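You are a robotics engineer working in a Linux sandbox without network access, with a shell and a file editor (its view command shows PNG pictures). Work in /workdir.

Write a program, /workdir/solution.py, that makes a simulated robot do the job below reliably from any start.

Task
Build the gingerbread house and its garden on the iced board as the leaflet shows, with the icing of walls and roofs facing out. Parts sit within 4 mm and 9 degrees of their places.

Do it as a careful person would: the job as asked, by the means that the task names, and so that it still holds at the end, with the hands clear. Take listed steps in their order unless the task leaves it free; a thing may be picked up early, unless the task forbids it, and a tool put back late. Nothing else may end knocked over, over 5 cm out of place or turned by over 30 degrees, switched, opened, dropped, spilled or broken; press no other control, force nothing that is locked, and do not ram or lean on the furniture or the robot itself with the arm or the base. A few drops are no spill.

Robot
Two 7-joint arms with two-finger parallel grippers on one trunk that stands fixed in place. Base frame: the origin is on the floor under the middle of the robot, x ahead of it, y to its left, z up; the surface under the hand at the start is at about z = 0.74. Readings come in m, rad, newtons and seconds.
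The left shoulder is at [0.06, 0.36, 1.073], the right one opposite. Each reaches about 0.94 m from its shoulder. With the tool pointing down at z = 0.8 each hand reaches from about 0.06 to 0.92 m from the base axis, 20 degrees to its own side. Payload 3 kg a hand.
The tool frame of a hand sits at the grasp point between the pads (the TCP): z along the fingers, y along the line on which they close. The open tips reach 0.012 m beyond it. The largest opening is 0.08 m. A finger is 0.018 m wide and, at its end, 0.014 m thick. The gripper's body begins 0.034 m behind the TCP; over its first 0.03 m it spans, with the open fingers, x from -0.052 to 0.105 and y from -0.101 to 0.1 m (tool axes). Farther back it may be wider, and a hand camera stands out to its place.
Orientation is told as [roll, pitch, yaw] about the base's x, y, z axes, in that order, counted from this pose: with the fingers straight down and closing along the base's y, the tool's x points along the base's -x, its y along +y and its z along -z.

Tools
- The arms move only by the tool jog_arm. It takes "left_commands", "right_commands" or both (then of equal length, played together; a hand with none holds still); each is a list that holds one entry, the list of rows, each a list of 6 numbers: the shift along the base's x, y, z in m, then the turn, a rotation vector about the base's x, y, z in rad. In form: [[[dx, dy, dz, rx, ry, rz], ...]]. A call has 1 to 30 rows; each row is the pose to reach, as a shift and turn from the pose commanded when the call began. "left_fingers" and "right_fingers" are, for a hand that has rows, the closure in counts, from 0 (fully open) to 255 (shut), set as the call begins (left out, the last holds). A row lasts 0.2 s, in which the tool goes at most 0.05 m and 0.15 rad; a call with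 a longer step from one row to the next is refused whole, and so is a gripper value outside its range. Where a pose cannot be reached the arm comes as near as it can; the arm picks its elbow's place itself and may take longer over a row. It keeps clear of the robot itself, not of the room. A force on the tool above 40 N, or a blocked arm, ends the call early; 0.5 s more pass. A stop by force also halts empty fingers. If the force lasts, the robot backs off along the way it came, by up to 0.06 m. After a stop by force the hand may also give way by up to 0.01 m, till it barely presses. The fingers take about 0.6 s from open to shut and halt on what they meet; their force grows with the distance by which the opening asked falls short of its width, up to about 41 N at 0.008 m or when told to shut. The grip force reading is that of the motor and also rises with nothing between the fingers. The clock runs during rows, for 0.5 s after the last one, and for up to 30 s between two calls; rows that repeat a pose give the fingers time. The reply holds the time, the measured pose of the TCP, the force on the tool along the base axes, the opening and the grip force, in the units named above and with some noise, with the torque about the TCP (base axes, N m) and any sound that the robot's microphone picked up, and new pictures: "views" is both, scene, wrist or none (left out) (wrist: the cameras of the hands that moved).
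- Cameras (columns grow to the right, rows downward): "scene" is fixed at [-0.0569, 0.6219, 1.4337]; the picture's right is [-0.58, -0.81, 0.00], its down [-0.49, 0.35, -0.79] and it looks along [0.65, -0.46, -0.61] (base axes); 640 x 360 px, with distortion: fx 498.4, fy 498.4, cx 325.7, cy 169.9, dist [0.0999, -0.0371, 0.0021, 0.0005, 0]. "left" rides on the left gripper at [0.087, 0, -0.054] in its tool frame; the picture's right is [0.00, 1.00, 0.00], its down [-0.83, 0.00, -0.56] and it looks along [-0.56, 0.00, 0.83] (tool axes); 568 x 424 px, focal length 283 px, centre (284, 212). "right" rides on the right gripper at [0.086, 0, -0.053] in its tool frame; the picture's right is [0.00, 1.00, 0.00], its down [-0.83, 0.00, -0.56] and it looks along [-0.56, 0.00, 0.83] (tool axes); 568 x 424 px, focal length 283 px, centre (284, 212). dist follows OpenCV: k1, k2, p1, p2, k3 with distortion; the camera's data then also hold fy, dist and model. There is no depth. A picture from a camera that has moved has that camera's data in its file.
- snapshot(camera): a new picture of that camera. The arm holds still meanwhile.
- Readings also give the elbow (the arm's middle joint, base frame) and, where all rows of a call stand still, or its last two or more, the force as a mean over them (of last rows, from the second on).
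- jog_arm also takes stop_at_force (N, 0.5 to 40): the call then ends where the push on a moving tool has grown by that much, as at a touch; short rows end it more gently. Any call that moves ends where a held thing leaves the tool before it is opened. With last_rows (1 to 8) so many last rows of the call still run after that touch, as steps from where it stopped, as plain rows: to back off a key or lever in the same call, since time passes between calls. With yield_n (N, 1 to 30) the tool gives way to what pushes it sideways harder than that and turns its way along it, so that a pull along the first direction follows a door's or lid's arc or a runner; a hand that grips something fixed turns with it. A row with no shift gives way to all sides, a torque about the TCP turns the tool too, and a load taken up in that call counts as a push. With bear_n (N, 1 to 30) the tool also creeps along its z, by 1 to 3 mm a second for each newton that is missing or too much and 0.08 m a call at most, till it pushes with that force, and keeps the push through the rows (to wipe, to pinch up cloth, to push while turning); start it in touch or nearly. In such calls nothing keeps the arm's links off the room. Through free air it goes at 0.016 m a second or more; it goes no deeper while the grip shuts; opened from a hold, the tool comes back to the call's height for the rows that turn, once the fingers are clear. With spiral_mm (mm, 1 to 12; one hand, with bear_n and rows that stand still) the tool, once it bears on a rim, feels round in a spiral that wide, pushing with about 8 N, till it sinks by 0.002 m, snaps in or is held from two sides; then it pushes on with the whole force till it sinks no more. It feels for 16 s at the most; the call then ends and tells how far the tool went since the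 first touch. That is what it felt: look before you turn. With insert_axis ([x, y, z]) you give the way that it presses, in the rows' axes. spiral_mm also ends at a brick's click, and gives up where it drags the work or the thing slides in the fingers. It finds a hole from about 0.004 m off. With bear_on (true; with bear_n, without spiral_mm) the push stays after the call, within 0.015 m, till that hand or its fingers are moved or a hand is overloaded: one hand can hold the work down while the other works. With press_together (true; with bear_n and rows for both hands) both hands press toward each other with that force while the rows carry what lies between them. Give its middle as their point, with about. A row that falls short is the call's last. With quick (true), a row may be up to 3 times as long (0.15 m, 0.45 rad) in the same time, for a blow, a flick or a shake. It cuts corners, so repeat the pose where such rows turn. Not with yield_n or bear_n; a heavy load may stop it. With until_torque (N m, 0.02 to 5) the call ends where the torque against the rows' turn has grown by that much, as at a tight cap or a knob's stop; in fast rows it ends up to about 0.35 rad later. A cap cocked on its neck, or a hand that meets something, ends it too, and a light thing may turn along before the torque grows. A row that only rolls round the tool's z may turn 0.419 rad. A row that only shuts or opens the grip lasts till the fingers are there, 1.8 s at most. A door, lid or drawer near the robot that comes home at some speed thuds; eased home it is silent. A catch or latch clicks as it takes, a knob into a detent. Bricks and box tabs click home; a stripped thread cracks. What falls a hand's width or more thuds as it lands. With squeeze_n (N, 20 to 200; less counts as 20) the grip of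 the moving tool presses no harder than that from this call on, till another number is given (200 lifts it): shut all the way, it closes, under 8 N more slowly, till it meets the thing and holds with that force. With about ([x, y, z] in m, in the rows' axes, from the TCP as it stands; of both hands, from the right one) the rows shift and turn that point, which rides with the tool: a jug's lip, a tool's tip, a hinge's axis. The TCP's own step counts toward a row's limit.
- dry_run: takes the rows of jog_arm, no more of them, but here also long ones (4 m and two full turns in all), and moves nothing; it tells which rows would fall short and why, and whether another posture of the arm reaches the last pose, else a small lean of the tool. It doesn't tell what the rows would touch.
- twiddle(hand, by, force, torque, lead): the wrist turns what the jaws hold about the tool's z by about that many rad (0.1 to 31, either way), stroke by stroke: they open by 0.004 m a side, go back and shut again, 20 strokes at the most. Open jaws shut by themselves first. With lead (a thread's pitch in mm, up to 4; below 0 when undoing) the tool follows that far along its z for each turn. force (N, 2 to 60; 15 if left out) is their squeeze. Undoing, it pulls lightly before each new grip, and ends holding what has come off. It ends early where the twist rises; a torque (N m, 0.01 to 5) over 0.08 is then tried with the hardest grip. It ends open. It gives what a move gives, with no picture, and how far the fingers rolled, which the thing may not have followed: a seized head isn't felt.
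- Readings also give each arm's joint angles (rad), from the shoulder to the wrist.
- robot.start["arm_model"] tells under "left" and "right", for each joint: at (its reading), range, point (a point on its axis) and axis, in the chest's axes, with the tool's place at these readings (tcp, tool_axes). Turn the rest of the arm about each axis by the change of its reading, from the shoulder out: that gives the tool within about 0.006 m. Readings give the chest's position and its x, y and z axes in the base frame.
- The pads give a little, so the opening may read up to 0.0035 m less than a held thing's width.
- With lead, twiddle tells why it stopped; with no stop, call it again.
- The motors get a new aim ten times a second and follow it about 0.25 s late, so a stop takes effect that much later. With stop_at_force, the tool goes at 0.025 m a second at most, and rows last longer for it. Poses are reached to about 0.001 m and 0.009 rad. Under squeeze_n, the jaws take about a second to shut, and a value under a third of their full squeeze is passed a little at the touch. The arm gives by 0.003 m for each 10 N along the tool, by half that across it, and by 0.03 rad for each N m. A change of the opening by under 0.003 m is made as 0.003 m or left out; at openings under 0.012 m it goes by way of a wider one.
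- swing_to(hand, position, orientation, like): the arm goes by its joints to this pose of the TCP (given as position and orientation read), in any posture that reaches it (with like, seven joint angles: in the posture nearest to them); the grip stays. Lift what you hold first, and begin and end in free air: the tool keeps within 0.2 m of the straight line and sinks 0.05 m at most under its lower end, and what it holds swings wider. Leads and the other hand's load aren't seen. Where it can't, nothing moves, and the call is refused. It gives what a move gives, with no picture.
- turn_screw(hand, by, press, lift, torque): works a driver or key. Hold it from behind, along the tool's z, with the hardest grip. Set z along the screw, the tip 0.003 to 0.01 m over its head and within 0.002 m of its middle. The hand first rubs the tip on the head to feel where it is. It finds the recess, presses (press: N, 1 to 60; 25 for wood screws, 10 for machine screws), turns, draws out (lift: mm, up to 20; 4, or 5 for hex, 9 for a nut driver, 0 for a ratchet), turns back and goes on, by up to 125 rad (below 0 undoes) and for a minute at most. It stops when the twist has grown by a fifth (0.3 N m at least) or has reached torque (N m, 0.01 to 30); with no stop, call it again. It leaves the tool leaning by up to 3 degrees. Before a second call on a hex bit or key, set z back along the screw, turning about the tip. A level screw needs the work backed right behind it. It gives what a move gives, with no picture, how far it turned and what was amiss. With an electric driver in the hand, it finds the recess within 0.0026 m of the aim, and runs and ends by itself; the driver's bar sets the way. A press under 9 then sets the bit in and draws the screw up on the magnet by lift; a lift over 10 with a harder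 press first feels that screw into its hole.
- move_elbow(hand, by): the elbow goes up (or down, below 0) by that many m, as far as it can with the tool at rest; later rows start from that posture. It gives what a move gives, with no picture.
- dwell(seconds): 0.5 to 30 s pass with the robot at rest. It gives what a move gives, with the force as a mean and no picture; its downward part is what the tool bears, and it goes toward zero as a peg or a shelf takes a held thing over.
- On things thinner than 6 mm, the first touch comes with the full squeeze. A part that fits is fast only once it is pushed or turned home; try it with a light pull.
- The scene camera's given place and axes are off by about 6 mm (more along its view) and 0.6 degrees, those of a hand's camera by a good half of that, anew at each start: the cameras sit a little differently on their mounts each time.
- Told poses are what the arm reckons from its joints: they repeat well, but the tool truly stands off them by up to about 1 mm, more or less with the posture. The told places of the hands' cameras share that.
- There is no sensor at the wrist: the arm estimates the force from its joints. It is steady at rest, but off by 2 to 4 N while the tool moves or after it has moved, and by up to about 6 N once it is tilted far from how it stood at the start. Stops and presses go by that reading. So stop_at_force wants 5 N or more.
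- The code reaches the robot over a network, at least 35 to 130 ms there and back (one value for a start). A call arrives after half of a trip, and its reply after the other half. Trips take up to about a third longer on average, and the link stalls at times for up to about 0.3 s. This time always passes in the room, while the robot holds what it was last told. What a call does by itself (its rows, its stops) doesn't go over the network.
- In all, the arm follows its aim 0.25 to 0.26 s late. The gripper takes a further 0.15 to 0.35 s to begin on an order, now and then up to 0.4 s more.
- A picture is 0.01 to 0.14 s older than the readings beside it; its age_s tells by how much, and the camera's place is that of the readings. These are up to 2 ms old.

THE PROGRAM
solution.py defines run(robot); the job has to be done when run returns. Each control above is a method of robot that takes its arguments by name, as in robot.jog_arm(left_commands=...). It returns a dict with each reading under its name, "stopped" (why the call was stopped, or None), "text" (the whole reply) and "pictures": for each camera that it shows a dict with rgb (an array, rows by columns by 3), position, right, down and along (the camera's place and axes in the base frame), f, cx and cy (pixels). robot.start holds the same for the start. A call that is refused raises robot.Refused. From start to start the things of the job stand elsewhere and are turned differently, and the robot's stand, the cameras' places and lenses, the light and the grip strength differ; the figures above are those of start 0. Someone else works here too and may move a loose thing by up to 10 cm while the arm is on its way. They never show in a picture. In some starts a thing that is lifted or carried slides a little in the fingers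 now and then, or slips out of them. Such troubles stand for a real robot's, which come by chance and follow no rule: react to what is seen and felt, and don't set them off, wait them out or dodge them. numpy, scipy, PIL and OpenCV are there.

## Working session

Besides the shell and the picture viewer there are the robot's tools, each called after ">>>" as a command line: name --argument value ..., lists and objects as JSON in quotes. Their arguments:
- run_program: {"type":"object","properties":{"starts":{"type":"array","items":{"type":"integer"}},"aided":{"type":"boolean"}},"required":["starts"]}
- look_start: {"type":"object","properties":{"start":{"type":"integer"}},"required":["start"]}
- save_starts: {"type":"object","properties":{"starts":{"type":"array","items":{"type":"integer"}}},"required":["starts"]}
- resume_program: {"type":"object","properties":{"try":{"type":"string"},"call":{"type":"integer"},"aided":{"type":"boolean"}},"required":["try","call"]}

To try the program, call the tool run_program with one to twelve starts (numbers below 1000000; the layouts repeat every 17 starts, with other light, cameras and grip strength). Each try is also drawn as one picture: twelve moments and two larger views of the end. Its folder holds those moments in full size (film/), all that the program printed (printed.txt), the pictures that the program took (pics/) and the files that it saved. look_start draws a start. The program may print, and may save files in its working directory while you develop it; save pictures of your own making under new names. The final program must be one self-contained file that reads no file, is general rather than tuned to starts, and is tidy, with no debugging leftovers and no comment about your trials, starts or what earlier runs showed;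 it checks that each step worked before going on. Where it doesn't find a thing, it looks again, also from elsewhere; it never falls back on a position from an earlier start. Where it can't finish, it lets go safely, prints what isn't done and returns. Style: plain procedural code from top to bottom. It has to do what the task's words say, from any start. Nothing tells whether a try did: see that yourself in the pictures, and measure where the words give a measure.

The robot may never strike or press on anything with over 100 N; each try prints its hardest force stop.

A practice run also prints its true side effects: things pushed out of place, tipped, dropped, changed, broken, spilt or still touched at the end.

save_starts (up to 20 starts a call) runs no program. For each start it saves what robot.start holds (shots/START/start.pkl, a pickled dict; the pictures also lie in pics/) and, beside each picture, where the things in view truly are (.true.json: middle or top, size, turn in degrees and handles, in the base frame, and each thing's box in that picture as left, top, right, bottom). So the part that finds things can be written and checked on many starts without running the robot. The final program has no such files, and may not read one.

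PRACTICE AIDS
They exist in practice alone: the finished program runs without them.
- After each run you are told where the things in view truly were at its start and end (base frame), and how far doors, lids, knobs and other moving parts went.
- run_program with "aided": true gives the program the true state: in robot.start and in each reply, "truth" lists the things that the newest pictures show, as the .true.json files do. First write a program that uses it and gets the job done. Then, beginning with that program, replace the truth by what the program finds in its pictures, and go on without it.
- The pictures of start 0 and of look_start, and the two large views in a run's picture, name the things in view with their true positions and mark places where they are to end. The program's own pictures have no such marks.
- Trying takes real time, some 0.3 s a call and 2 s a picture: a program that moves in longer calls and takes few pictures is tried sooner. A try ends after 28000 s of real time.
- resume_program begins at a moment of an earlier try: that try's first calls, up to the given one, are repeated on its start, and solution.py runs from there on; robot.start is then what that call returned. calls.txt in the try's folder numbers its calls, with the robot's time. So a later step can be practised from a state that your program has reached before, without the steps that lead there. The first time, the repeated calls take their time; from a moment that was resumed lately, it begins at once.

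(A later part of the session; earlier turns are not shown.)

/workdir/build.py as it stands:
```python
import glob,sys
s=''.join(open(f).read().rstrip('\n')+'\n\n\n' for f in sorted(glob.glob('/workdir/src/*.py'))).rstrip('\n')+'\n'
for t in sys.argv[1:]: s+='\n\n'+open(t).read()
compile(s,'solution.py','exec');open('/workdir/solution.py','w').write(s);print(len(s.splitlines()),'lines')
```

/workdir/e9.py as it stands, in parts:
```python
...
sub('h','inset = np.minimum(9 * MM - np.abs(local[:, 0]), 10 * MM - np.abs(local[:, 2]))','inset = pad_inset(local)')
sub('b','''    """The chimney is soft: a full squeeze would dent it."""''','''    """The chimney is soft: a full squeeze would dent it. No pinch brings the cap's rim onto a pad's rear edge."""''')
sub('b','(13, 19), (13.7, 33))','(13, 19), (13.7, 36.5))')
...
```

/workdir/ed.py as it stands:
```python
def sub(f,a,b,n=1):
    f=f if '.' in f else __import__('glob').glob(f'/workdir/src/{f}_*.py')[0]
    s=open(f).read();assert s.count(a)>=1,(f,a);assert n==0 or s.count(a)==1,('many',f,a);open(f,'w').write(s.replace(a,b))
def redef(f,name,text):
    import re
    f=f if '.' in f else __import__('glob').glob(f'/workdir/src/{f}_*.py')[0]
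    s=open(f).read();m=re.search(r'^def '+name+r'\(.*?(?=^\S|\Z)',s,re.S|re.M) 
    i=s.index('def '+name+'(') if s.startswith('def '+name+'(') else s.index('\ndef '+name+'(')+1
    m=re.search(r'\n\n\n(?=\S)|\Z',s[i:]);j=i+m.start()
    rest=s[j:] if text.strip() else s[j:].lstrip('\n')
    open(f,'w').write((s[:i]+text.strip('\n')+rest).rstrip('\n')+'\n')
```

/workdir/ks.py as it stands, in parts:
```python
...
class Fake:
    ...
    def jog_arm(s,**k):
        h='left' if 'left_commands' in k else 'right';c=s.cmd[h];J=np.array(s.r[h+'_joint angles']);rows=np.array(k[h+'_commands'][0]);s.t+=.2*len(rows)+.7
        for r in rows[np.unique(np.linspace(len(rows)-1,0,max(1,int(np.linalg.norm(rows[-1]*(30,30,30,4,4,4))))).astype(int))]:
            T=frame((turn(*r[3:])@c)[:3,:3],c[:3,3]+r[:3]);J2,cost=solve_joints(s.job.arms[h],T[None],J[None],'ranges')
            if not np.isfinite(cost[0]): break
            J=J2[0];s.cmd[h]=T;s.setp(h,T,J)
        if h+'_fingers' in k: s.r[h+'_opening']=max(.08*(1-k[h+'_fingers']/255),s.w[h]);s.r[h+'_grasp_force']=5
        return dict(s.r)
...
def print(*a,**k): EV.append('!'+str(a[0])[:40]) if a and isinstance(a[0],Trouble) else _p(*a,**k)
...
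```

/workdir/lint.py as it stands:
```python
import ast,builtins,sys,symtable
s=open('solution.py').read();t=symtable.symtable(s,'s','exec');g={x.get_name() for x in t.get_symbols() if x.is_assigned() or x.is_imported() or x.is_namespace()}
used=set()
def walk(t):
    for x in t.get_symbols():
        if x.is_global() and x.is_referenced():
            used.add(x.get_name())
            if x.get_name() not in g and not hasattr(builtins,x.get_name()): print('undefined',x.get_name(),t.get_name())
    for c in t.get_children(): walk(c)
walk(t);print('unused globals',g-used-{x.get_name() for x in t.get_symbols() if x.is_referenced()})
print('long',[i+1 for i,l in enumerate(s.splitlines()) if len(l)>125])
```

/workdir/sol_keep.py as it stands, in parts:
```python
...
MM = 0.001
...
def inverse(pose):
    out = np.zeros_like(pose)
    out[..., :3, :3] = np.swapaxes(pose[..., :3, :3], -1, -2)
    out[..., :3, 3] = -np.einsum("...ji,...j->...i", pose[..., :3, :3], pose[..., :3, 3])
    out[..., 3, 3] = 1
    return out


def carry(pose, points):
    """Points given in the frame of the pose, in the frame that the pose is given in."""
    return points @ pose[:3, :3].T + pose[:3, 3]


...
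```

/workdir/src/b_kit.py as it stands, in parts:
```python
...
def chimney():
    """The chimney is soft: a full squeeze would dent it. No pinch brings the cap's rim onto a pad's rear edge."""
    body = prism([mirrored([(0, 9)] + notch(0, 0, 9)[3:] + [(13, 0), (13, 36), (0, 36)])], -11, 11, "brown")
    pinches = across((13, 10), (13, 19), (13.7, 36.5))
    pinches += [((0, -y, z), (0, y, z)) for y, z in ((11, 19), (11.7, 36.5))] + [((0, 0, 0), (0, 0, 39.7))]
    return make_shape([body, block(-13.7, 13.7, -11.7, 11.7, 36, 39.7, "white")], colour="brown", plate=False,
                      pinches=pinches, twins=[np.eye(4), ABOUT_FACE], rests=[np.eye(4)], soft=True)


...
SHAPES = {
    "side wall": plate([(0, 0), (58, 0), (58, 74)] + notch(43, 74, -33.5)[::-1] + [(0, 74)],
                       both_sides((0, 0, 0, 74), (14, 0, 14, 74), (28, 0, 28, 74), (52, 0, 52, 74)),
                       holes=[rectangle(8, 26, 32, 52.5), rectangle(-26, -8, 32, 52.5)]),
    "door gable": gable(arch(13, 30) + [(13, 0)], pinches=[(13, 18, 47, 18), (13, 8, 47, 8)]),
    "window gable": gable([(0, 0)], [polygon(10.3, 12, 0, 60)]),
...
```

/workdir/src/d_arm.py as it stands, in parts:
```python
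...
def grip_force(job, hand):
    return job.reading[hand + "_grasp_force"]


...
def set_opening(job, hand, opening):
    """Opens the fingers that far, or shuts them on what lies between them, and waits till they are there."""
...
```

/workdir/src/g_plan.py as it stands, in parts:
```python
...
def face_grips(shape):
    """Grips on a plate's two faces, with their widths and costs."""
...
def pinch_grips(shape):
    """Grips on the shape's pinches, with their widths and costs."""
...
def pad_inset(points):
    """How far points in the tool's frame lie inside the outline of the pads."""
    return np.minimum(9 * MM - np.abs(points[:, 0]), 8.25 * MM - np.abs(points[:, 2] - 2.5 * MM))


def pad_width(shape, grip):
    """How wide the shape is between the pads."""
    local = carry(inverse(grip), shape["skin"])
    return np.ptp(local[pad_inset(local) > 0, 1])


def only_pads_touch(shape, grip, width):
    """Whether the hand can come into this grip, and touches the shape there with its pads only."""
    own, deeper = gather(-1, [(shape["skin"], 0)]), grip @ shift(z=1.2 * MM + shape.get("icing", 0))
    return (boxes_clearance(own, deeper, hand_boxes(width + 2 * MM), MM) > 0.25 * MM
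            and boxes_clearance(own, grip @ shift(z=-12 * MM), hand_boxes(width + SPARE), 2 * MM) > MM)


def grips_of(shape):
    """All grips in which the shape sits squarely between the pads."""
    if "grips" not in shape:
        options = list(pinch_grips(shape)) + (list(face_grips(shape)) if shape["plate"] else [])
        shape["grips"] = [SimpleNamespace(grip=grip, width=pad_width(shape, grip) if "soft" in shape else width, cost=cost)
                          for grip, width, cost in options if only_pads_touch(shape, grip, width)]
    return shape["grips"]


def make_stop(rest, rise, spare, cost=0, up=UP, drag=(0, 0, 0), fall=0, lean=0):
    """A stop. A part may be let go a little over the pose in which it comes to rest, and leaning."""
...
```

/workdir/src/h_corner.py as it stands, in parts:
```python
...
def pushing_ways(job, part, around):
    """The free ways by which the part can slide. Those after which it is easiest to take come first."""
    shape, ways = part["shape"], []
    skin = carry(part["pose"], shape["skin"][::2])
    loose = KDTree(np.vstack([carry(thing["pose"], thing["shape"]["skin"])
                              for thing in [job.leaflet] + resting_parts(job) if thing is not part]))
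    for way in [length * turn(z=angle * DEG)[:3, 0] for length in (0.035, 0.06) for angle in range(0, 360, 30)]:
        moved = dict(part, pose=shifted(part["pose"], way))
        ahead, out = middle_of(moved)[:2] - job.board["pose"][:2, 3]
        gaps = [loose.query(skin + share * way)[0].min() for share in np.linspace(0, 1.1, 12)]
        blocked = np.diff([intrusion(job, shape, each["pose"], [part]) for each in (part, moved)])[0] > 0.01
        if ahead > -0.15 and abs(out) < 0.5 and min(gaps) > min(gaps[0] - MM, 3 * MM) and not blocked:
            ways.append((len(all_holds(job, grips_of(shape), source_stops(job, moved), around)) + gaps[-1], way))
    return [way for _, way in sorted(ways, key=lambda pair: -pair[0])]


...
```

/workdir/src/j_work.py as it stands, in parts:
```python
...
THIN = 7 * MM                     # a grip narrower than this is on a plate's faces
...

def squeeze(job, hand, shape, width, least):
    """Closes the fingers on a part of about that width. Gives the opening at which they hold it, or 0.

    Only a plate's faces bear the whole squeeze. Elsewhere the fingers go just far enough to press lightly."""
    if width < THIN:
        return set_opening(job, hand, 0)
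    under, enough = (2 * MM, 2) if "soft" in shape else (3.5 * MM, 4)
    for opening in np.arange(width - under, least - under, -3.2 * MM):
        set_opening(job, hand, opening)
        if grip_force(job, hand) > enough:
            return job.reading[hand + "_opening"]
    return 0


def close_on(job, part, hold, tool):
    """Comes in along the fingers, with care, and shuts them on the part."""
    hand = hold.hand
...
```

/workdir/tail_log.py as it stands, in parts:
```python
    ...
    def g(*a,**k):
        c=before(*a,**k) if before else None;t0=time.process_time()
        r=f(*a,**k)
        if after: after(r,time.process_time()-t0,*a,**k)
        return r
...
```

```bash
cd /workdir; sed -n '/STEP chimney/,/STEP tall fir foot/p' runs/027_start145/log.txt | cut -c1-200; echo; for r in runs/02[357]_start*; do echo "$r $(sed -n '/STEP chimney/,/STEP tall fir foot/p' $r/log.txt | grep -E 'PLAN|opening' | sed 's/^\[[^]]*\]//' | cut -c1-62 | tr '\n' ' ')"; done; cat x_crush.py | head -30
```

```text
[371 701s] STEP chimney
[371 701s] PLAN chimney 1s l w26 p[ 0  0 16] z[ 0.  0. -1.] c0.1 g5.5 s0.0 > l w26 p[ 0  0 16] z[ 0.01 -0.   -1.  ] c0.1 g8.0 s0.0 GOAL
[377 714s]   watch 1s ('[ 622.9  -23.6 1049.7][ 38.  139.6  80.3]', False)
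[378 714s]   grip s0.89 c1.0 n152 MOVED from 0.78/2 [ 0.6 -0.3 -0.9][ 0.1 -0.8 -0.1]  TRUE[-0.9  1.4  1.6] yaw60.0 tilt0
[381 719s]   STOP left stopped in row 1 (left hand): the held thing left the tool; the comman F [2.5, 1.2, 0.4] at [0.6118, 0.5934, 0.7558]
[383 724s]   opening 0.0216 w26.0 10.3 F [2.0, 1.1, 0.2]
[389 734s]   held s0.61 n112 MOVED from 0.31/8 ch [0.8 1.7 1.5][ 0.  -3.2 -0.4] goal [-0.2  2.  35. ][ 0.  -3.3 -0.5]  TRUE[ 0.6 -1.9  1.2] yaw-90.0 tilt1
[393 738s]   held s0.51 n80 stay/9 ch [-0.  -0.1 -0.1][ 0.  0. -0.] goal [ 0.4 -0.  18.1][-0.2 -0.1  0. ]  TRUE[ 0.7 -0.9  0. ] yaw-90.0 tilt2
[396 743s]   held s0.56 n65 MOVED from 0.47/11 ch [-0.7  0.3 -0.1][0.5 0.2 1.6] goal [-0.1 -0.1  0.6][0.4 0.1 1.6]  TRUE[ 1.1 -0.5 -0.4] yaw-90.0 tilt2
[400 748s]   PLACED chimney s0.39 n130 MOVED from 0.10/9 [-0.8 -1.1 -1.2][ 0.1  0.3 -1.4] TRUE[0.6 1.3 1.4] yaw-89.0 tilt0
[400 748s] STEP tall fir foot

runs/023_start120  PLAN chimney 1s l w27 p[ 0  1 34] z[-0.09 -0.24 -0.97] c0.1 g    opening 0.0268 w27.4 6.5 F [-0.6, 1.0, 0.1] 
runs/023_start123  PLAN chimney 2s l w23 p[-1  0 34] z[-0.25  0.07 -0.97] c0.1 g    opening 0.0229 w23.4 7.8 F [0.5, 1.8, 0.6] 
runs/023_start125  PLAN chimney 2s l w27 p[ 0 -1 34] z[-0.22  0.14 -0.97] c0.1 g    opening 0.0271 w27.4 5.2 F [-1.6, -0.3, 1.9] 
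runs/023_start127  PLAN chimney 1s l w27 p[ 0 -1 34] z[-0.16  0.21 -0.97] c0.1 g    opening 0.0268 w27.4 6.6 F [0.7, -0.6, 0.4] 
runs/023_start129  PLAN chimney 2s l w23 p[-1  0 34] z[-0.24 -0.09 -0.97] c0.1 g  PLAN chimney 1s l w27 p[ 0  1 34] z[ 0.06 -0.25 -0.97] c0.3 g    opening 0.0262 w27.4 16.9 F [0.0, 0.2, 0.2] 
runs/023_start130  PLAN chimney 3s l w23 p[ 1  0 34] z[-0.25  0.06 -0.97] c0.1 g    opening 0.0232 w23.4 4.9 F [-1.2, -0.2, 1.2] 
runs/025_start127  PLAN chimney 1s l w27 p[ 0 -1 34] z[-0.16  0.21 -0.97] c0.1 g    opening 0.027 w27.4 7.0 F [-0.3, 0.5, -0.2] 
runs/025_start131  PLAN chimney 2s l w27 p[ 0  1 34] z[-0.26  0.   -0.97] c0.1 g    opening 0.0274 w27.4 3.7 F [-1.0, -0.3, 1.6] 
runs/025_start132  PLAN chimney 1s l w27 p[ 0  1 34] z[-0.11 -0.24 -0.97] c0.1 g    opening 0.027 w27.4 4.6 F [1.4, 2.9, 2.2] 
runs/025_start133  PLAN chimney 1s l w26 p[ 0  0 16] z[ 0. -0. -1.] c0.1 g5.5 s0    opening 0.0255 w26.0 2.9 F [-1.5, -1.4, 1.7] 
runs/025_start135  PLAN chimney 1s l w27 p[ 0  0 33] z[ 0.  0. -1.] c0.1 g8.0 s0    opening 0.0268 w27.4 8.1 F [0.9, -0.7, 0.2] 
runs/025_start136  PLAN chimney 1s l w27 p[ 0  0 33] z[ 0.  0. -1.] c0.6 g5.9 s0    opening 0.027 w27.4 5.9 F [-0.3, 0.0, 1.2] 
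runs/027_start138  PLAN chimney 1s None  PLAN chimney 1s None    opening 0.0355 w36.8 4.9 F [-1.0, 0.2, 2.0]  PLAN chimney 1s l w27 p[ 0 -1 34] z[-0.21  0.15 -0.97] c0.1 g    opening 0.0272 w27.4 5.2 F [-0.3, 0.1, -0.3] 
runs/027_start139  PLAN chimney 1s None  PLAN tall fir tip 3s l w6 p[ 0  0 79] z[ 0. -0. -1.] c0.3 g8.    opening 0.0065 w6.0 20.5 F [-1.3, 0.3, 0.2]  PLAN chimney 0s l w27 p[ 0  2 34] z[ 0.5   0.03 -0.87] c0.5 g    opening 0.0267 w27.4 7.7 F [-1.7, -0.9, -0.7] 
runs/027_start141  PLAN chimney 1s l w27 p[ 0  0 33] z[ 0. -0. -1.] c0.8 g7.5 s0    opening 0.0269 w27.4 4.8 F [-0.2, 0.2, 1.0] 
runs/027_start143  PLAN chimney 1s l w23 p[ 0  0 33] z[ 0.  0. -1.] c0.1 g8.0 s0    opening 0.0231 w23.4 6.1 F [-0.8, 0.6, 4.8] 
runs/027_start145  PLAN chimney 1s l w26 p[ 0  0 16] z[ 0.  0. -1.] c0.1 g5.5 s0    opening 0.0216 w26.0 10.3 F [2.0, 1.1, 0.2] 
runs/027_start151  PLAN chimney 0s l w27 p[ 0 -4 43] z[ 0.26 -0.01 -0.97] c1.5 g    opening 0.0264 w27.4 6.1 F [-1.9, 3.5, -1.7] 
def run(robot):
    job=new_job(robot);T=robot.start['truth']
    ch=[t for t in T if 'chimney' in t['name']]
    if not ch: print('no chimney');return
    t=ch[0];hand='left' if t['centre'][1]>0 else 'right'
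    P=shift(t['centre'][0],t['centre'][1],.74)@turn(z=t['yaw']*DEG)
    def tool(axis,z):
        c=[P@shift(z=z*MM)@turn(z=(a+(90 if axis=='x' else 0))*DEG)@frame(FINGERS_DOWN) for a in (0,180)]
        return min(c,key=lambda q:abs(rotation_vector(q@frame(FINGERS_DOWN))[2]))
    def rd(): return f"{job.reading[hand+'_opening']*1000:.1f}/{job.reading[hand+'_grasp_force']:.0f}"
    def raw(counts,n=1,sq=20):
        job.reading=robot.jog_arm(squeeze_n=sq,**{hand+'_commands':[[[0]*6]*n]},**({hand+'_fingers':counts} if counts is not None else {}));return rd()
    cnt=lambda w:int(round(255*(1-w/80)))
    def size():
        v=take_view(job,hand);g=np.stack(np.meshgrid(np.arange(-25,25,.1),np.arange(-25,25,.1),39.7),-1)[:,:,0]*MM
        im=sample(v['image'],project(v,carry(P,g))).min(2);m=(im>(im[240:260,240:260].mean()+np.median(im[:20]))/2).astype(np.uint8)
        n,l=cv2.connectedComponents(m);m=l==l[250,250]
        return f"[{np.median(m.sum(1)[200:300])/10:.1f}x{np.median(m.sum(0)[200:300])/10:.1f}]"
    follow(job,hand,[shifted(tool('y',36),.2*UP)],.04)
    for axis,two in (('x',1),('y',1),('x',0),('y',0)):
        w={'x':27.2,'y':23.2}[axis];raw(cnt(w+12),4);at=tool(axis,33);up=shifted(at,.055*UP)
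        follow(job,hand,[up],.03);out=[size()]
        for k,d in enumerate((2,2,2,1,3,2)):
            follow(job,hand,[shifted(at,at[:3,1]*MM*(0,1.5,-1.5)[k%3])],.02)
            if two: raw(cnt(w+3))
            out+=[raw(cnt(w-d))];raw(cnt(w+12),3);follow(job,hand,[shifted(at,.02*UP)],.02)
        follow(job,hand,[up],.02)
        print(axis,two,*out,size())
```

```bash
cd /workdir && for r in 138 141 143; do echo == $r; grep -B6 -A4 "slid too far" runs/027_start$r/log.txt | grep -v watch | cut -c1-170 | sed 's/TRUE.*//'; done
```

```text
== 138
[565 1018s] STEP right red gumdrop
[565 1018s] PLAN red gumdrop 14s r w17 p[ 0  7 14] z[-0.1  -0.7  -0.71] c2.4 g1.8 s0.0 > r w17 p[ 0  7 14] z[ 0.3   0.3  -0.91] c3.9 g5.5 s1.3 REST
[573 1048s]   grip s0.39 c1.0 n74 MOVED from 0.30/7 [-0.4  0.7  0.2][-0.3 -0.1  0.5]  
[577 1055s]   opening 0.0161 w17.2 11.7 F [0.6, 1.4, 3.3]
[583 1067s]   held s0.76 n171 MOVED from 0.19/5 ch [10.3  9.9 17.4][ 78.1 -77.2  -0.2] goal [10.5  9.9 37. ][ 78.  -77.3   0.3]  
[583 1067s] TROUBLE the red gumdrop has slid too far in the right hand s0.76 n171
[587 1073s]   held s0.65 n166 stay/5 ch [-0.1  0.  -0. ][-0.  0. -0.] goal [10.3  9.9 36.9][ 77.9 -77.3   0.3]  
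[587 1073s] STEP right red gumdrop
[587 1073s] PLAN red gumdrop 6s r w17 p[ 0  1 17] z[ 0.    0.9  -0.43] c0.0 > r w17 p[ 0  1 17] z[-0.58  0.4  -0.71] c1.6 g4.5 s1.3 REST
== 141
[654 1110s]   STOP left stopped in row 5 (left hand): the force on the tool changed by as much F [-0.7, 2.7, 1.3] at [0.5608, -0.0313, 0.7832]
[657 1114s]   held s0.62 n108 stay/5 ch [-0.2  0.1  0. ][0. 0. 0.] goal [ 0.  -0.3  7.5][0.  0.1 0. ]  
[661 1117s]   held s0.70 n118 stay/2 ch [ 0. -0.  0.][-0.  0.  0.] goal [ 0.2  0.7 10.9][0.  0.1 0. ]  
[662 1117s]   STOP left stopped in row 6 (left hand): the force on the tool changed by as much F [0.7, 2.2, 0.4] at [0.5616, -0.0301, 0.7833]
[665 1122s]   held s0.65 n127 MOVED from 0.53/5 ch [-0.4 -0.3  5.3][-0.3  1.3  0.3] goal [ 0.4  0.9 13.1][-0.3  1.4 -0. ]  
[668 1125s]   held s0.72 n115 MOVED from 0.62/5 ch [0.9 0.5 1.1][ 0.9 -1.8  0.1] goal [ 1.1  1.1 19.5][ 0.6 -0.5  0. ]  
[668 1125s] TROUBLE the red gumdrop has slid too far in the left hand s0.72 n115
[672 1132s]   held s0.71 n113 stay/5 ch [-0.  0.  0.][0. 0. 0.] goal [ 1.2  1.1 19.6][ 0.6 -0.4  0. ]  
[672 1132s] STEP right red gumdrop
[672 1132s] PLAN red gumdrop 0s l w17 p[ 0 -1 17] z[ 0.02  0.74 -0.67] c0.0 > l w17 p[ 0 -1 17] z[ 0.75 -0.02 -0.67] c4.1 g0.5 s0.5 GOAL
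[678 1142s]   held s0.68 n124 stay/5 ch [0.  0.3 0. ][ 0. -0.  0.] goal [-0.5  0.2 24.2][0.2 0.1 0. ]  
[681 1146s]   held s0.64 n143 stay/5 ch [ 0. -0.  0.][-0.  0. -0.] goal [-0.4  0.1  6.7][0.2 0.1 0. ]  
[682 1146s]   STOP left stopped in row 4 (left hand): the force on the tool changed by as much F [-4.4, 8.3, 5.7] at [0.5601, -0.0301, 0.7802]
[685 1149s]   held s0.55 n127 MOVED from 0.33/7 ch [-1.2  0.3 -4.4][  1.4 -10.5   0.3] goal [-0.7  0.5  1.9][  1.6 -10.3   0. ]  
[686 1150s] TROUBLE the red gumdrop has slid too far in the left hand s0.55 n127
[690 1156s]   held s0.53 n124 stay/5 ch [-0.2 -0.1  0. ][-0.  0. -0.] goal [-0.6 -0.8  3.9][  1.1 -10.6   0. ]  
[690 1156s] STEP right red gumdrop
[690 1156s] PLAN red gumdrop 17s l w17 p[ 0  4 21] z[ 0.04  0.61 -0.79] c0.0 > l w17 p[ 0  4 21] z[-0.57  0.21 -0.79] c0.2 g6.6 s0.0 REST
== 143
[605 1062s] STEP right yellow gumdrop
[605 1062s] PLAN yellow gumdrop 3s r w17 p[ 0  0 23] z[ 0.  0. -1.] c0.9 g8.0 s0.0 > r w17 p[ 0  0 23] z[ 0.  0. -1.] c1.1 g4.0 s0.0 GOAL
[612 1080s]   grip s0.92 c1.0 n90 stay/1 [0.2 0.1 0.2][-0. -0. -0.]  
[616 1087s]   opening 0.0156 w17.2 9.1 F [-0.1, 0.2, 1.1]
[623 1097s]   held s0.78 n115 MOVED from 0.70/2 ch [1.1 0.2 0.3][-2.3 -6.  -0.1] goal [ 1.5  0.1 28.8][-2.3 -5.8 -0. ]  
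[623 1097s] TROUBLE the yellow gumdrop has slid too far in the right hand s0.78 n115
[627 1104s]   held s0.77 n110 stay/2 ch [-0.1  0.  -0. ][-0. -0. -0.] goal [ 1.4  0.1 28.8][-2.3 -5.8 -0. ]  
[627 1104s] STEP right yellow gumdrop
[627 1104s] PLAN yellow gumdrop 18s r w17 p[ 1  2 22] z[-0.01 -0.11 -0.99] c0.0 > r w17 p[ 1  2 22] z[-0.11 -0.   -0.99] c0.0 g8.0 s0.0 REST
```

```bash
cd /workdir && sed -n 5,20p src/d_arm.py; sed -n 378,385p runs/027_start145/calls.txt; cat > solution.py <<'EOF'
import numpy as np
from PIL import Image
def run(robot):
    def show(r,n=None):
        print(r['t'],r['left_position'],r['left_opening'],r['left_grasp_force'],r['left_ft_force'],r['stopped'])
        if n: Image.fromarray(r['pictures']['left']['rgb']).save(n)
    show(robot.start)
    show(robot.jog_arm(left_commands=[[[0]*6]],squeeze_n=20,views='wrist'),'q0.png')
    show(robot.jog_arm(left_commands=[[[0]*6]],left_fingers=int(round(255*(1-.024/.08))),squeeze_n=20,views='wrist'),'q1.png')
    show(robot.jog_arm(left_commands=[[[0]*6]],squeeze_n=20))
    show(robot.jog_arm(left_commands=[[[0]*6]*5],squeeze_n=20,views='wrist'),'q2.png')
EOF
```

```text
FULL_OPENING = 80 * MM
SQUEEZE = 20                      # newtons; gingerbread cracks in a harder grip
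TOUCH = 7                         # newtons at which a careful move stops
FINGERS_DOWN = np.diag([-1.0, 1.0, -1.0])
PALM = np.array([[(-23, -103, -50), (23, 103, -33)], [(-35, -106, -105), (35, 106, -50)],
                 [(-53, -23, -94), (-30, 23, -42)], [(66, -24, -64), (105, 24, -41)], [(66, -24, -90), (115, 24, -60)],
                 [(30, -12, -115), (90, 12, -66)], [(-50, -50, -250), (50, 50, -105)]]) * MM
FINGER = np.array([[(-9, 0, -10), (9, 14.5, 10.5)], [(-10.5, 0, -22), (10.5, 21, -10)],
                   [(-10.5, 0, -36), (10.5, 27, -22)]]) * MM
LINK_RADIUS = 68 * MM
UPPER_RADIUS = 115 * MM           # of the upper arm and the shoulder
HANDS_APART = 9 * MM              # what a travelling hand keeps from the other one
OUT_OF_REACH = "out of reach"
ROUTES = [(room * MM, back, rise, draw) for room, back in ((18, 0), (18, 0.06), (8, 0), (8, 0.04))
          for rise in (0, 0.02, 0.04, 0.06, 0.09, 0.12, 0.16, 0.2, 0.26) for draw in (0, 0.3)]
PARKS = [(0.55, 0.2, 0.3), (0.45, 0.3, 0.34), (0.42, 0.04, 0.3), (0.3, 0.4, 0.38)]
378 714.5 s jog_arm
379 717.1 s jog_arm
380 719.2 s jog_arm
381 721.5 s jog_arm
382 722.8 s jog_arm
383 724.0 s jog_arm
384 726.0 s jog_arm
385 726.1 s dry_run
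```

>>> resume_program --try "runs/027_start145" --call 380

```text
start 145: the program ran to its end; ended at 724 s after 4 calls; force stops 0; side effects: gb chimney broken; picture: runs/028_start145/film.png
truly, at the start (base frame, m): gingerbread side wall middle [0.78, 0.445, 0.781], turned -90.0 degrees; gingerbread side wall middle [0.78, -0.045, 0.781], turned -90.0 degrees; gingerbread door gable middle [0.855, 0.445, 0.796], turned -90.0 degrees; gingerbread window gable middle [0.855, -0.045, 0.796], turned -90.0 degrees; gingerbread roof middle [0.616, 0.45, 0.75], turned 138.0 degrees; gingerbread roof middle [0.605, -0.059, 0.75], turned -53.0 degrees; gingerbread ridge middle [0.71, 0.445, 0.763], turned -90.0 degrees; gingerbread chimney middle [0.612, 0.594, 0.76], turned 60.0 degrees; gingerbread door middle [0.64, -0.21, 0.769], turned -90.0 degrees; tall fir foot middle [0.78, 0.585, 0.788], turned -90.0 degrees; tall fir tip middle [0.855, 0.585, 0.79], turned -90.0 degrees; short fir foot middle [0.78, -0.185, 0.776], turned -90.0 degrees; short fir tip middle [0.855, -0.185, 0.777], turned -90.0 degrees; gingerbread fence middle [0.71, -0.02, 0.764], turned -90.0 degrees; gingerbread fence middle [0.71, -0.13, 0.764], turned -90.0 degrees; gumdrop middle [0.632, 0.671, 0.752], turned -58.0 degrees
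truly, at the end (base frame, m): gingerbread side wall middle [0.759, 0.232, 0.791], turned -180.0 degrees; gingerbread side wall middle [0.759, 0.166, 0.791], turned 0.0 degrees; gingerbread door gable middle [0.716, 0.199, 0.814], turned -90.0 degrees; gingerbread window gable middle [0.802, 0.199, 0.814], turned 90.0 degrees; gingerbread roof middle [0.759, 0.235, 0.848], turned -90.0 degrees; gingerbread roof middle [0.76, 0.163, 0.848], turned 90.0 degrees; gingerbread ridge middle [0.76, 0.2, 0.865], turned 0.0 degrees; gingerbread chimney middle [0.613, 0.594, 0.76], turned 62.0 degrees; gingerbread door middle [0.693, 0.205, 0.779], turned 35.0 degrees; tall fir foot middle [0.78, 0.585, 0.788], turned -90.0 degrees; tall fir tip middle [0.855, 0.585, 0.79], turned -90.0 degrees; gumdrop middle [0.632, 0.671, 0.752], turned -58.0 degrees; gumdrop middle [0.56, 0.266, 0.752], turned 123.0 degrees; iced slate board middle [0.72, 0.2, 0.751], turned -90.0 degrees; leaflet middle [1.042, 0.098, 0.873], turned -83.0 degrees
719.2 [0.6122, 0.5934, 0.7548] 0.0375 0.0 [1.5, 2.1, 2.1] None
720.0 [0.6121, 0.5933, 0.7548] 0.0375 0.0 [1.5, 2.0, 2.1] None
721.5 [0.6123, 0.5934, 0.7551] 0.0246 16.3 [2.1, 2.2, 2.2] None
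722.6 [0.612, 0.593, 0.754] 0.03 0.0 [-0.3, 1.5, 0.6] stopped in row 1 (left hand): the held thing left the tool; the commanded pose is now the measured one
724.2 [0.612, 0.593, 0.7541] 0.0243 0.1 [0.1, 2.5, 0.8] None
```

```bash
cd /workdir && cat > e18.py <<'EOF'
from ed import *
redef('g','pad_width','''def pad_width(shape, grip):
    """How wide the shape is between the pads."""
    local = carry(inverse(grip), shape["skin"])
    return np.ptp(local[pad_inset(local) > 0, 1])


def is_widest_at_pads(shape, grip):
    """Whether nothing of the shape is wider between the fingers than between their pads. The links would crush it."""
    local = carry(inverse(grip), shape["skin"])
    between = (np.abs(local[:, 0]) < 14 * MM) & (local[:, 2] < 14 * MM)
    return np.ptp(local[between, 1]) < pad_width(shape, grip) + 0.2 * MM
''')
redef('g','grips_of','''def grips_of(shape):
    """All grips in which the shape sits squarely between the pads."""
    if "grips" not in shape:
        options = list(pinch_grips(shape)) + (list(face_grips(shape)) if shape["plate"] else [])
        options = [(grip, width, cost) for grip, width, cost in options if only_pads_touch(shape, grip, width)]
        if "soft" in shape:
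            options = [(grip, pad_width(shape, grip), cost) for grip, _, cost in options if is_widest_at_pads(shape, grip)]
        shape["grips"] = [SimpleNamespace(grip=grip, width=width, cost=cost) for grip, width, cost in options]
    return shape["grips"]
''')
redef('j','squeeze','''def squeeze(job, hand, shape, width, least):
    """Closes the fingers on a part of about that width. Gives the opening at which they hold it, or 0.

    Only a plate's faces bear the whole squeeze. Elsewhere the fingers go just far enough to press lightly.
    They make no step under 3 mm, so they come to a slightly narrower opening by way of a wider one."""
    if width < THIN:
        return set_opening(job, hand, 0)
    under, stride, enough = (2 * MM, 1.2 * MM, 2) if "soft" in shape else (3.5 * MM, 3.2 * MM, 4)
    for count, opening in enumerate(np.arange(width - under, least - under, -stride)):
        if count and stride < 3 * MM:
            set_opening(job, hand, opening + 7 * MM)
        set_opening(job, hand, opening)
        if grip_force(job, hand) > enough:
            return job.reading[hand + "_opening"]
    return 0
''')
sub('b','''"""The chimney is soft: a full squeeze would dent it. No pinch brings the cap's rim onto a pad's rear edge."""''','''"""The chimney is soft: a full squeeze would dent it."""''')
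EOF
python e18.py && python build.py && python lint.py && cat > t64.py <<'EOF'
exec(open('/workdir/dev.py').read())
import collections
c=collections.Counter((round(g.width*1e3,1),round(np.degrees(np.arccos(np.clip(-g.grip[2,2],-1,1))))) for g in grips_of(SHAPES['chimney']))
print(sorted(c.items()))
EOF
python t64.py | sed 's/np.float64//g'; grep -n "def rough_plan" -A 42 src/h_corner.py
```

```text
2847 lines
unused globals {'run'}
long []
[(((22.0), 75), 4), (((22.0), 90), 16), (((22.0), 105), 14), (((22.0), 120), 10), (((22.0), 135), 8), (((22.0), 150), 14), (((22.0), 165), 16), (((22.0), 180), 8), (((23.4), 0), 10), (((23.4), 15), 20), (((23.4), 30), 20), (((23.4), 45), 22), (((23.4), 60), 20), (((23.4), 75), 20), (((23.4), 90), 20), (((23.4), 105), 20), (((23.4), 120), 20), (((23.4), 135), 12), (((23.4), 180), 4), (((26.0), 45), 4), (((26.0), 60), 16), (((26.0), 75), 24), (((26.0), 90), 36), (((26.0), 105), 32), (((26.0), 120), 28), (((26.0), 135), 28), (((26.0), 150), 30), (((26.0), 165), 36), (((26.0), 180), 18), (((27.4), 0), 10), (((27.4), 15), 20), (((27.4), 30), 20), (((27.4), 45), 20), (((27.4), 60), 20), (((27.4), 75), 20), (((27.4), 90), 20), (((27.4), 105), 20), (((27.4), 120), 20), (((27.4), 135), 12), (((27.4), 180), 4), (((39.7), 90), 240)]
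39:def rough_plan(job, part):
40-    """A plan that gets the part up somehow, to lay it down in the open, or None."""
41-    points = carry(part["pose"], np.vstack([part["shape"]["edges"][::2, :3], part["shape"]["skin"]]))
42-    around, holds = surroundings(job, [part]), []
43-    stops = [make_stop(part["pose"], 10 * MM, spare, cost) for spare, cost in ((SPARE, 0), (6 * MM, 1))]
44-    for _ in range(5):
45-        tools = leaning_tools(job, 6000, 0.35)
46-        tools[:, :3, 3] = job.random.choice(points, len(tools))
47-        tools[:, :3, 3] -= tools[:, :3, 2] * job.random.uniform(0, 7 * MM, (len(tools), 1))
48-        grips = [grip for grip in (rough_grip(job, part, points, tool) for tool in tools) if grip]
49-        holds += all_holds(job, grips, stops, around)
50-        if len(holds) > 20:
51-            break
52-    if not holds:
53-        return None
54-    return SimpleNamespace(first=SimpleNamespace(rough=True, **vars(min(holds, key=lambda hold: hold.cost))), last=None)
55-
56-
57-def laying_poses(job, hand):
58-    """Poses of the tool in which its load is just over a free spot of the table, the best for it to lie in first."""
59-    shape, around = job.held[hand]["shape"], surroundings(job, other_than=hand)
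60-    boxes, tools = hand_boxes(job.width[hand] + SPARE), leaning_tools(job, 4000, 0.5)
61-    tools = shifted(tools, table_spots(job, len(tools)) - (tools @ job.in_hand[hand] @ shift(*shape["middle"]))[:, :3, 3])
62-    load, lowest = lowest_corner(shape, tools @ job.in_hand[hand]), placed_points(tools, box_corners(boxes))[..., 2].min(1)
63-    fall = np.maximum(load - lowest + 2 * MM, 0)
64-    tools[:, 2, 3] += job.table + fall - load
65-    poses = tools @ job.in_hand[hand]
66-    tilt = np.arccos(np.clip(np.max([poses[:, 2, :3] @ rest[2, :3] for rest in shape["rests"]], 0), -1, 1))
67-    joints, strain = solve_joints(job.arms[hand], tools)
68-    cost = 2 * tilt + 150 * fall + strain + np.linalg.norm(tools[:, :2, 3] - job.aim[hand][:2, 3], axis=1)
69-    balls = link_balls(job.arms[hand], joints)
70-    free = [(cost[k] + 3 * crowding(around, poses[k], shape), k) for k in np.argsort(cost)[:400] if np.isfinite(cost[k])
71-            and all(boxes_clearance(without_floor(around), tools[k] @ shift(z=-back), boxes) > 8 * MM
72-                    for back in (0, STAND_OFF))
73-            and links_clearance(around, balls[k]) > 10 * MM]
74-    return [tools[k] for _, k in sorted(free)[:12]]
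75-
76-
77-def pushing_ways(job, part, around):
78-    """The free ways by which the part can slide. Those after which it is easiest to take come first."""
79-    shape, ways = part["shape"], []
80-    skin = carry(part["pose"], shape["skin"][::2])
81-    loose = KDTree(np.vstack([carry(thing["pose"], thing["shape"]["skin"])
```

```bash
cd /workdir && sed -n '/STEP door/,/STEP left roof/p' runs/027_start139/log.txt | grep -v STOP | cut -c1-165 | sed 's/ch \[[^]]*\]\[[^]]*\]//' | awk 'NR<=14 || /TROUBLE|PLAN|PLACED|MOVED|watch|opening|grip/' ; echo ==151;  sed -n '/STEP short fir tip/,/STEP left red/p' runs/027_start151/log.txt | cut -c1-170; echo ==139; grep -B3 -A8 "fence is not seen" runs/027_start139/log.txt | cut -c1-170
```

```text
[219 441s] STEP door
[219 441s] PLAN door 6s r w6 p[ 0  0 37] z[-0. -0. -1.] c0.1 g8.0 s0.0 > r w6 p[ 0  0 37] z[-0.  0. -1.] c2.1 g7.7 s2.0 REST
[227 469s]   watch 2s ('[745.7 291.5 863.7][107.3 -29.  -20. ]', False)
[228 470s]   grip s0.88 c1.0 n113 MOVED from 0.60/2 [ 0.4 -0.7  0. ][-0.1  0.4  1.8]  TRUE[0.1 0.8 1.3] yaw-90.0 tilt0
[232 478s]   opening 0.005 w6.0 18.9 F [-1.6, -0.6, 1.3]
[239 490s]   held s0.70 n168 MOVED from 0.58/5  goal [-0.9  1.7 32. ][ 4.3 -0.3  0.2]  TRUE[0.5 0.3 0.8] yaw-90.0 tilt0
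[243 494s]   held s0.64 n161 stay/5  goal [-0.8  0.6 10.9][0.1 0.  0.2]  TRUE[1.3 1.  0.3] yaw-90.0 tilt4
[246 498s]   held s0.53 n129 stay/1  goal [-0.2 -0.2  1. ][0.3 0.  0.2]  TRUE[0.6 0.8 1.3] yaw-90.0 tilt4
[250 503s]   PLACED door s0.71 n197 MOVED from 0.55/5 [ 0.7 -1.2 -0.1][-0.  -0.  -2.1] TRUE[-0.2 -0.3  1.3] yaw-90.0 tilt0
[250 503s] STEP door
[250 503s] PLAN door 2s l w6 p[-6  0 38] z[-0.03 -0.87 -0.5 ] c0.9 g8.0 s0.0 > l w6 p[-6  0 38] z[ 0.71  0.5  -0.5 ] c1.5 g5.0 s0.0 GOAL
[261 540s]   watch 5s ('[ 876.3 -180.4 1023.7][ 103.8 -113.4  -88.7]', np.float64(0.09))
[262 541s]   grip s0.86 c1.0 n114 stay/2 [-0.  -0.2  0.1][-0.   0.1  0. ]  TRUE[-0.2 -0.1  1.2] yaw-90.0 tilt0
[266 549s]   opening 0.0042 w6.0 20.8 F [-1.3, -0.9, 0.1]
[283 574s] TROUBLE the door is not seen well in the left hand s0.28 n53
[285 580s]   watch 5s ('[ 864.1  -43.1 1045.4][128.8 -82.1 -64.8]', np.float64(0.09))
[289 584s]   held s0.66 n129 MOVED from 0.44/5  goal [ -2.7  -1.7 101.8][-1.2  1.9  0.3]  TRUE[ 1.7 -0.1  0.8] yaw35.0 tilt0
[293 588s] PLAN door 0s l w6 p[-5 -1 38] z[ 0.89 -0.   -0.46] c0.0 > l w6 p[-5 -1 38] z[ 0.73  0.51 -0.47] c2.4 g2.1 s0.0 GOAL
[297 596s]   watch 5s ('[ 864.1  -42.2 1034.5][128.8 -82.1 -64.8]', np.float64(0.09))
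[421 722s]   held s0.63 n116 MOVED from 0.50/5  goal [-1.1  0.6 91.3][ 0.9 -1.3  0.5]  TRUE[1.2 0.3 1.2] yaw35.0 tilt6
[457 759s] TROUBLE the door does not go in s0.53 n67
[459 765s]   watch 3s ('[ 819.7 -222.6  996.1][-87.  124.3  87.2]', np.float64(0.05))
[482 796s] PLAN door 0s l w6 p[-3 -1 37] z[ 0.87 -0.01 -0.49] c0.0 > l w6 p[-3 -1 37] z[ 0.72  0.49 -0.49] c3.1 g2.4 s0.0 GOAL
[487 812s]   watch 4s ('[ 871.4 -306.8 1003.5][-82.  117.1  99.7]', np.float64(0.09))
[491 815s]   held s0.57 n119 MOVED from 0.45/5  goal [ 1.5  2.2 90.3][ 2.5 -4.   0.3]  TRUE[ 0.4 -0.8  1.5] yaw35.0 tilt4
[523 863s]   PLACED door s0.71 n344 MOVED from 0.60/5 [-0.2  0.2 -0. ][-0.  -0.  -0.1] TRUE[ 0.9 -0.6  1.3] yaw35.0 tilt1
==151
[475 840s] STEP short fir tip
[475 840s] PLAN short fir tip 1s r w32 p[ 0  0 48] z[-0.  0. -1.] c1.9 g8.0 s0.0 > r w32 p[ 0  0 48] z[ 0.  0. -1.] c1.9 g6.4 s0.0 GOAL
[481 854s]   watch 2s ('[631.8 214.4 967.5][117.   31.   17.9]', False)
[482 855s]   grip s0.76 c1.0 n167 MOVED from 0.68/2 [-0.  -0.5  0.4][-0.4  1.9 -0.1]  TRUE[-1.   0.3  0.4] yaw-90.0 tilt0
[484 858s] TROUBLE the right hand did not get hold of the short fir tip: out of reach s0.76 n167
[516 923s]   REVIEW yellow gumdrop [1.4 1.7 0. ][-0.  0.  0.] s0.94
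[516 923s]   NEAR [ 0.86 -0.29  0.76] 2s missing [] 0
[516 923s] STEP short fir tip
[516 923s] PLAN short fir tip 1s r w32 p[ 0 -1 47] z[ 0.26 -0.01 -0.97] c1.4 g8.0 s0.0 > r w32 p[ 0 -1 47] z[ 0.    0.26 -0.97] c2.4 g2.1 s0.0 GOAL
[521 936s]   watch 2s ('[577.  172.  967.6][88.7 80.8  2.8]', False)
[522 937s]   grip s0.77 c1.0 n145 MOVED from 0.44/3 [-0.8 -0.5  0.1][ 0.1 -1.9  0.5]  TRUE[0.9 0.9 0.3] yaw-90.0 tilt0
[529 949s] TROUBLE the right hand did not get hold of the short fir tip: the fingers shut to 22 mm s0.77 n145
[561 1018s]   REVIEW short fir tip [-1.7  0.   1.5][-0.4 23.8 -0.7] s0.75
[561 1018s]   NEAR [ 0.85 -0.29  0.76] 2s missing [] 0
[561 1018s] STEP short fir tip
[561 1018s] PLAN short fir tip 0s r w41 p[ 0 -2 31] z[ 0.11 -0.01 -0.99] c1.4 g8.0 s0.0 > r w41 p[ 0 -2 31] z[ 0.    0.5  -0.87] c1.6 g6.6 s0.0 GOAL
[566 1033s]   watch 2s ('[ 817.3  204.9 1017.7][131.2 -17.6  -7.8]', False)
[567 1034s]   grip s0.62 c1.0 n147 MOVED from 0.44/5 [-1.9 -0.2  0.4][ 0.4  0.8 -0.3]  TRUE[ 1.7  0.1 -0.7] yaw-90.0 tilt23
[571 1040s]   opening 0.0396 w41.4 8.8 F [-3.0, -0.4, 1.8]
[578 1055s]   held s0.68 n334 MOVED from 0.51/5 ch [ 0.2  3.1 -0.2][ 3.5 -0.6  0.5] goal [-0.1  2.9 76.2][ 3.3 -0.7  0.7]  TRUE[-0.1  0.5  0.6] yaw0.0 tilt3
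[582 1059s]   held s0.65 n305 stay/5 ch [ 0.   0.3 -0.1][ 0.1 -0.1  0. ] goal [-0.2  0.6 60.2][ 0.1 -0.3 -0.1]  TRUE[0.9 0.9 0.5] yaw0.0 tilt1
[586 1069s]   held s0.11 n136 stay/5 ch [ -0.2 -36.7  35.9][-139.7    1.7    0.9] goal [ -0.  -35.6  35.5][-139.9    1.5    0.9]  TRUE[ 0.7 14.9 23.2] yaw0.0 tilt1
[590 1074s]   PLACED short fir tip s0.71 n239 MOVED from 0.57/5 [-0.4 -0.2 -0.1][-0.   0.3 -0.9] TRUE[-0.   0.6  0.7] yaw-1.0 tilt0
[590 1074s] STEP left red gumdrop
==139
[998 1730s]   PLACED fence s0.94 n346 stay/1 [ 0.7 -0.1 -0.1][-0.  -0.   0.1] TRUE[0.8 0.6 1.2] yaw-90.0 tilt0
[998 1730s] STEP right fence
[998 1730s] PLAN fence 2s r w74 p[  0 -10   9] z[-0.13  0.22 -0.97] c4.0 g0.9 s0.0 > MEET l w74 p[ 0 12 27] z[-0.15 -0.94 -0.31] c6.3 g0.8 s1.0[0.69 0.25 0.89]
[1007 1749s] TROUBLE the fence is not seen where it was s0.00 n243
[1036 1807s]   REVIEW fence lost s0.00
[1036 1807s]     search fence None
[1036 1807s]     search fence None
[1036 1807s]   NEAR [ 0.66 -0.53  0.76] 1s missing ['fence'] 0
[1072 1867s]   TABLE 1s missing [] 0
[1072 1867s] STEP right fence
[1072 1867s] PLAN fence 2s r w6 p[ 0  0 28] z[ 0.  0. -1.] c0.3 g8.0 s0.0 > r w6 p[ 0  0 28] z[-0.  0. -1.] c0.3 g6.4 s0.0 GOAL
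[1077 1886s]   watch 2s ('[352.9 -17.4 880.2][118.7  37.3  73.3]', False)
```

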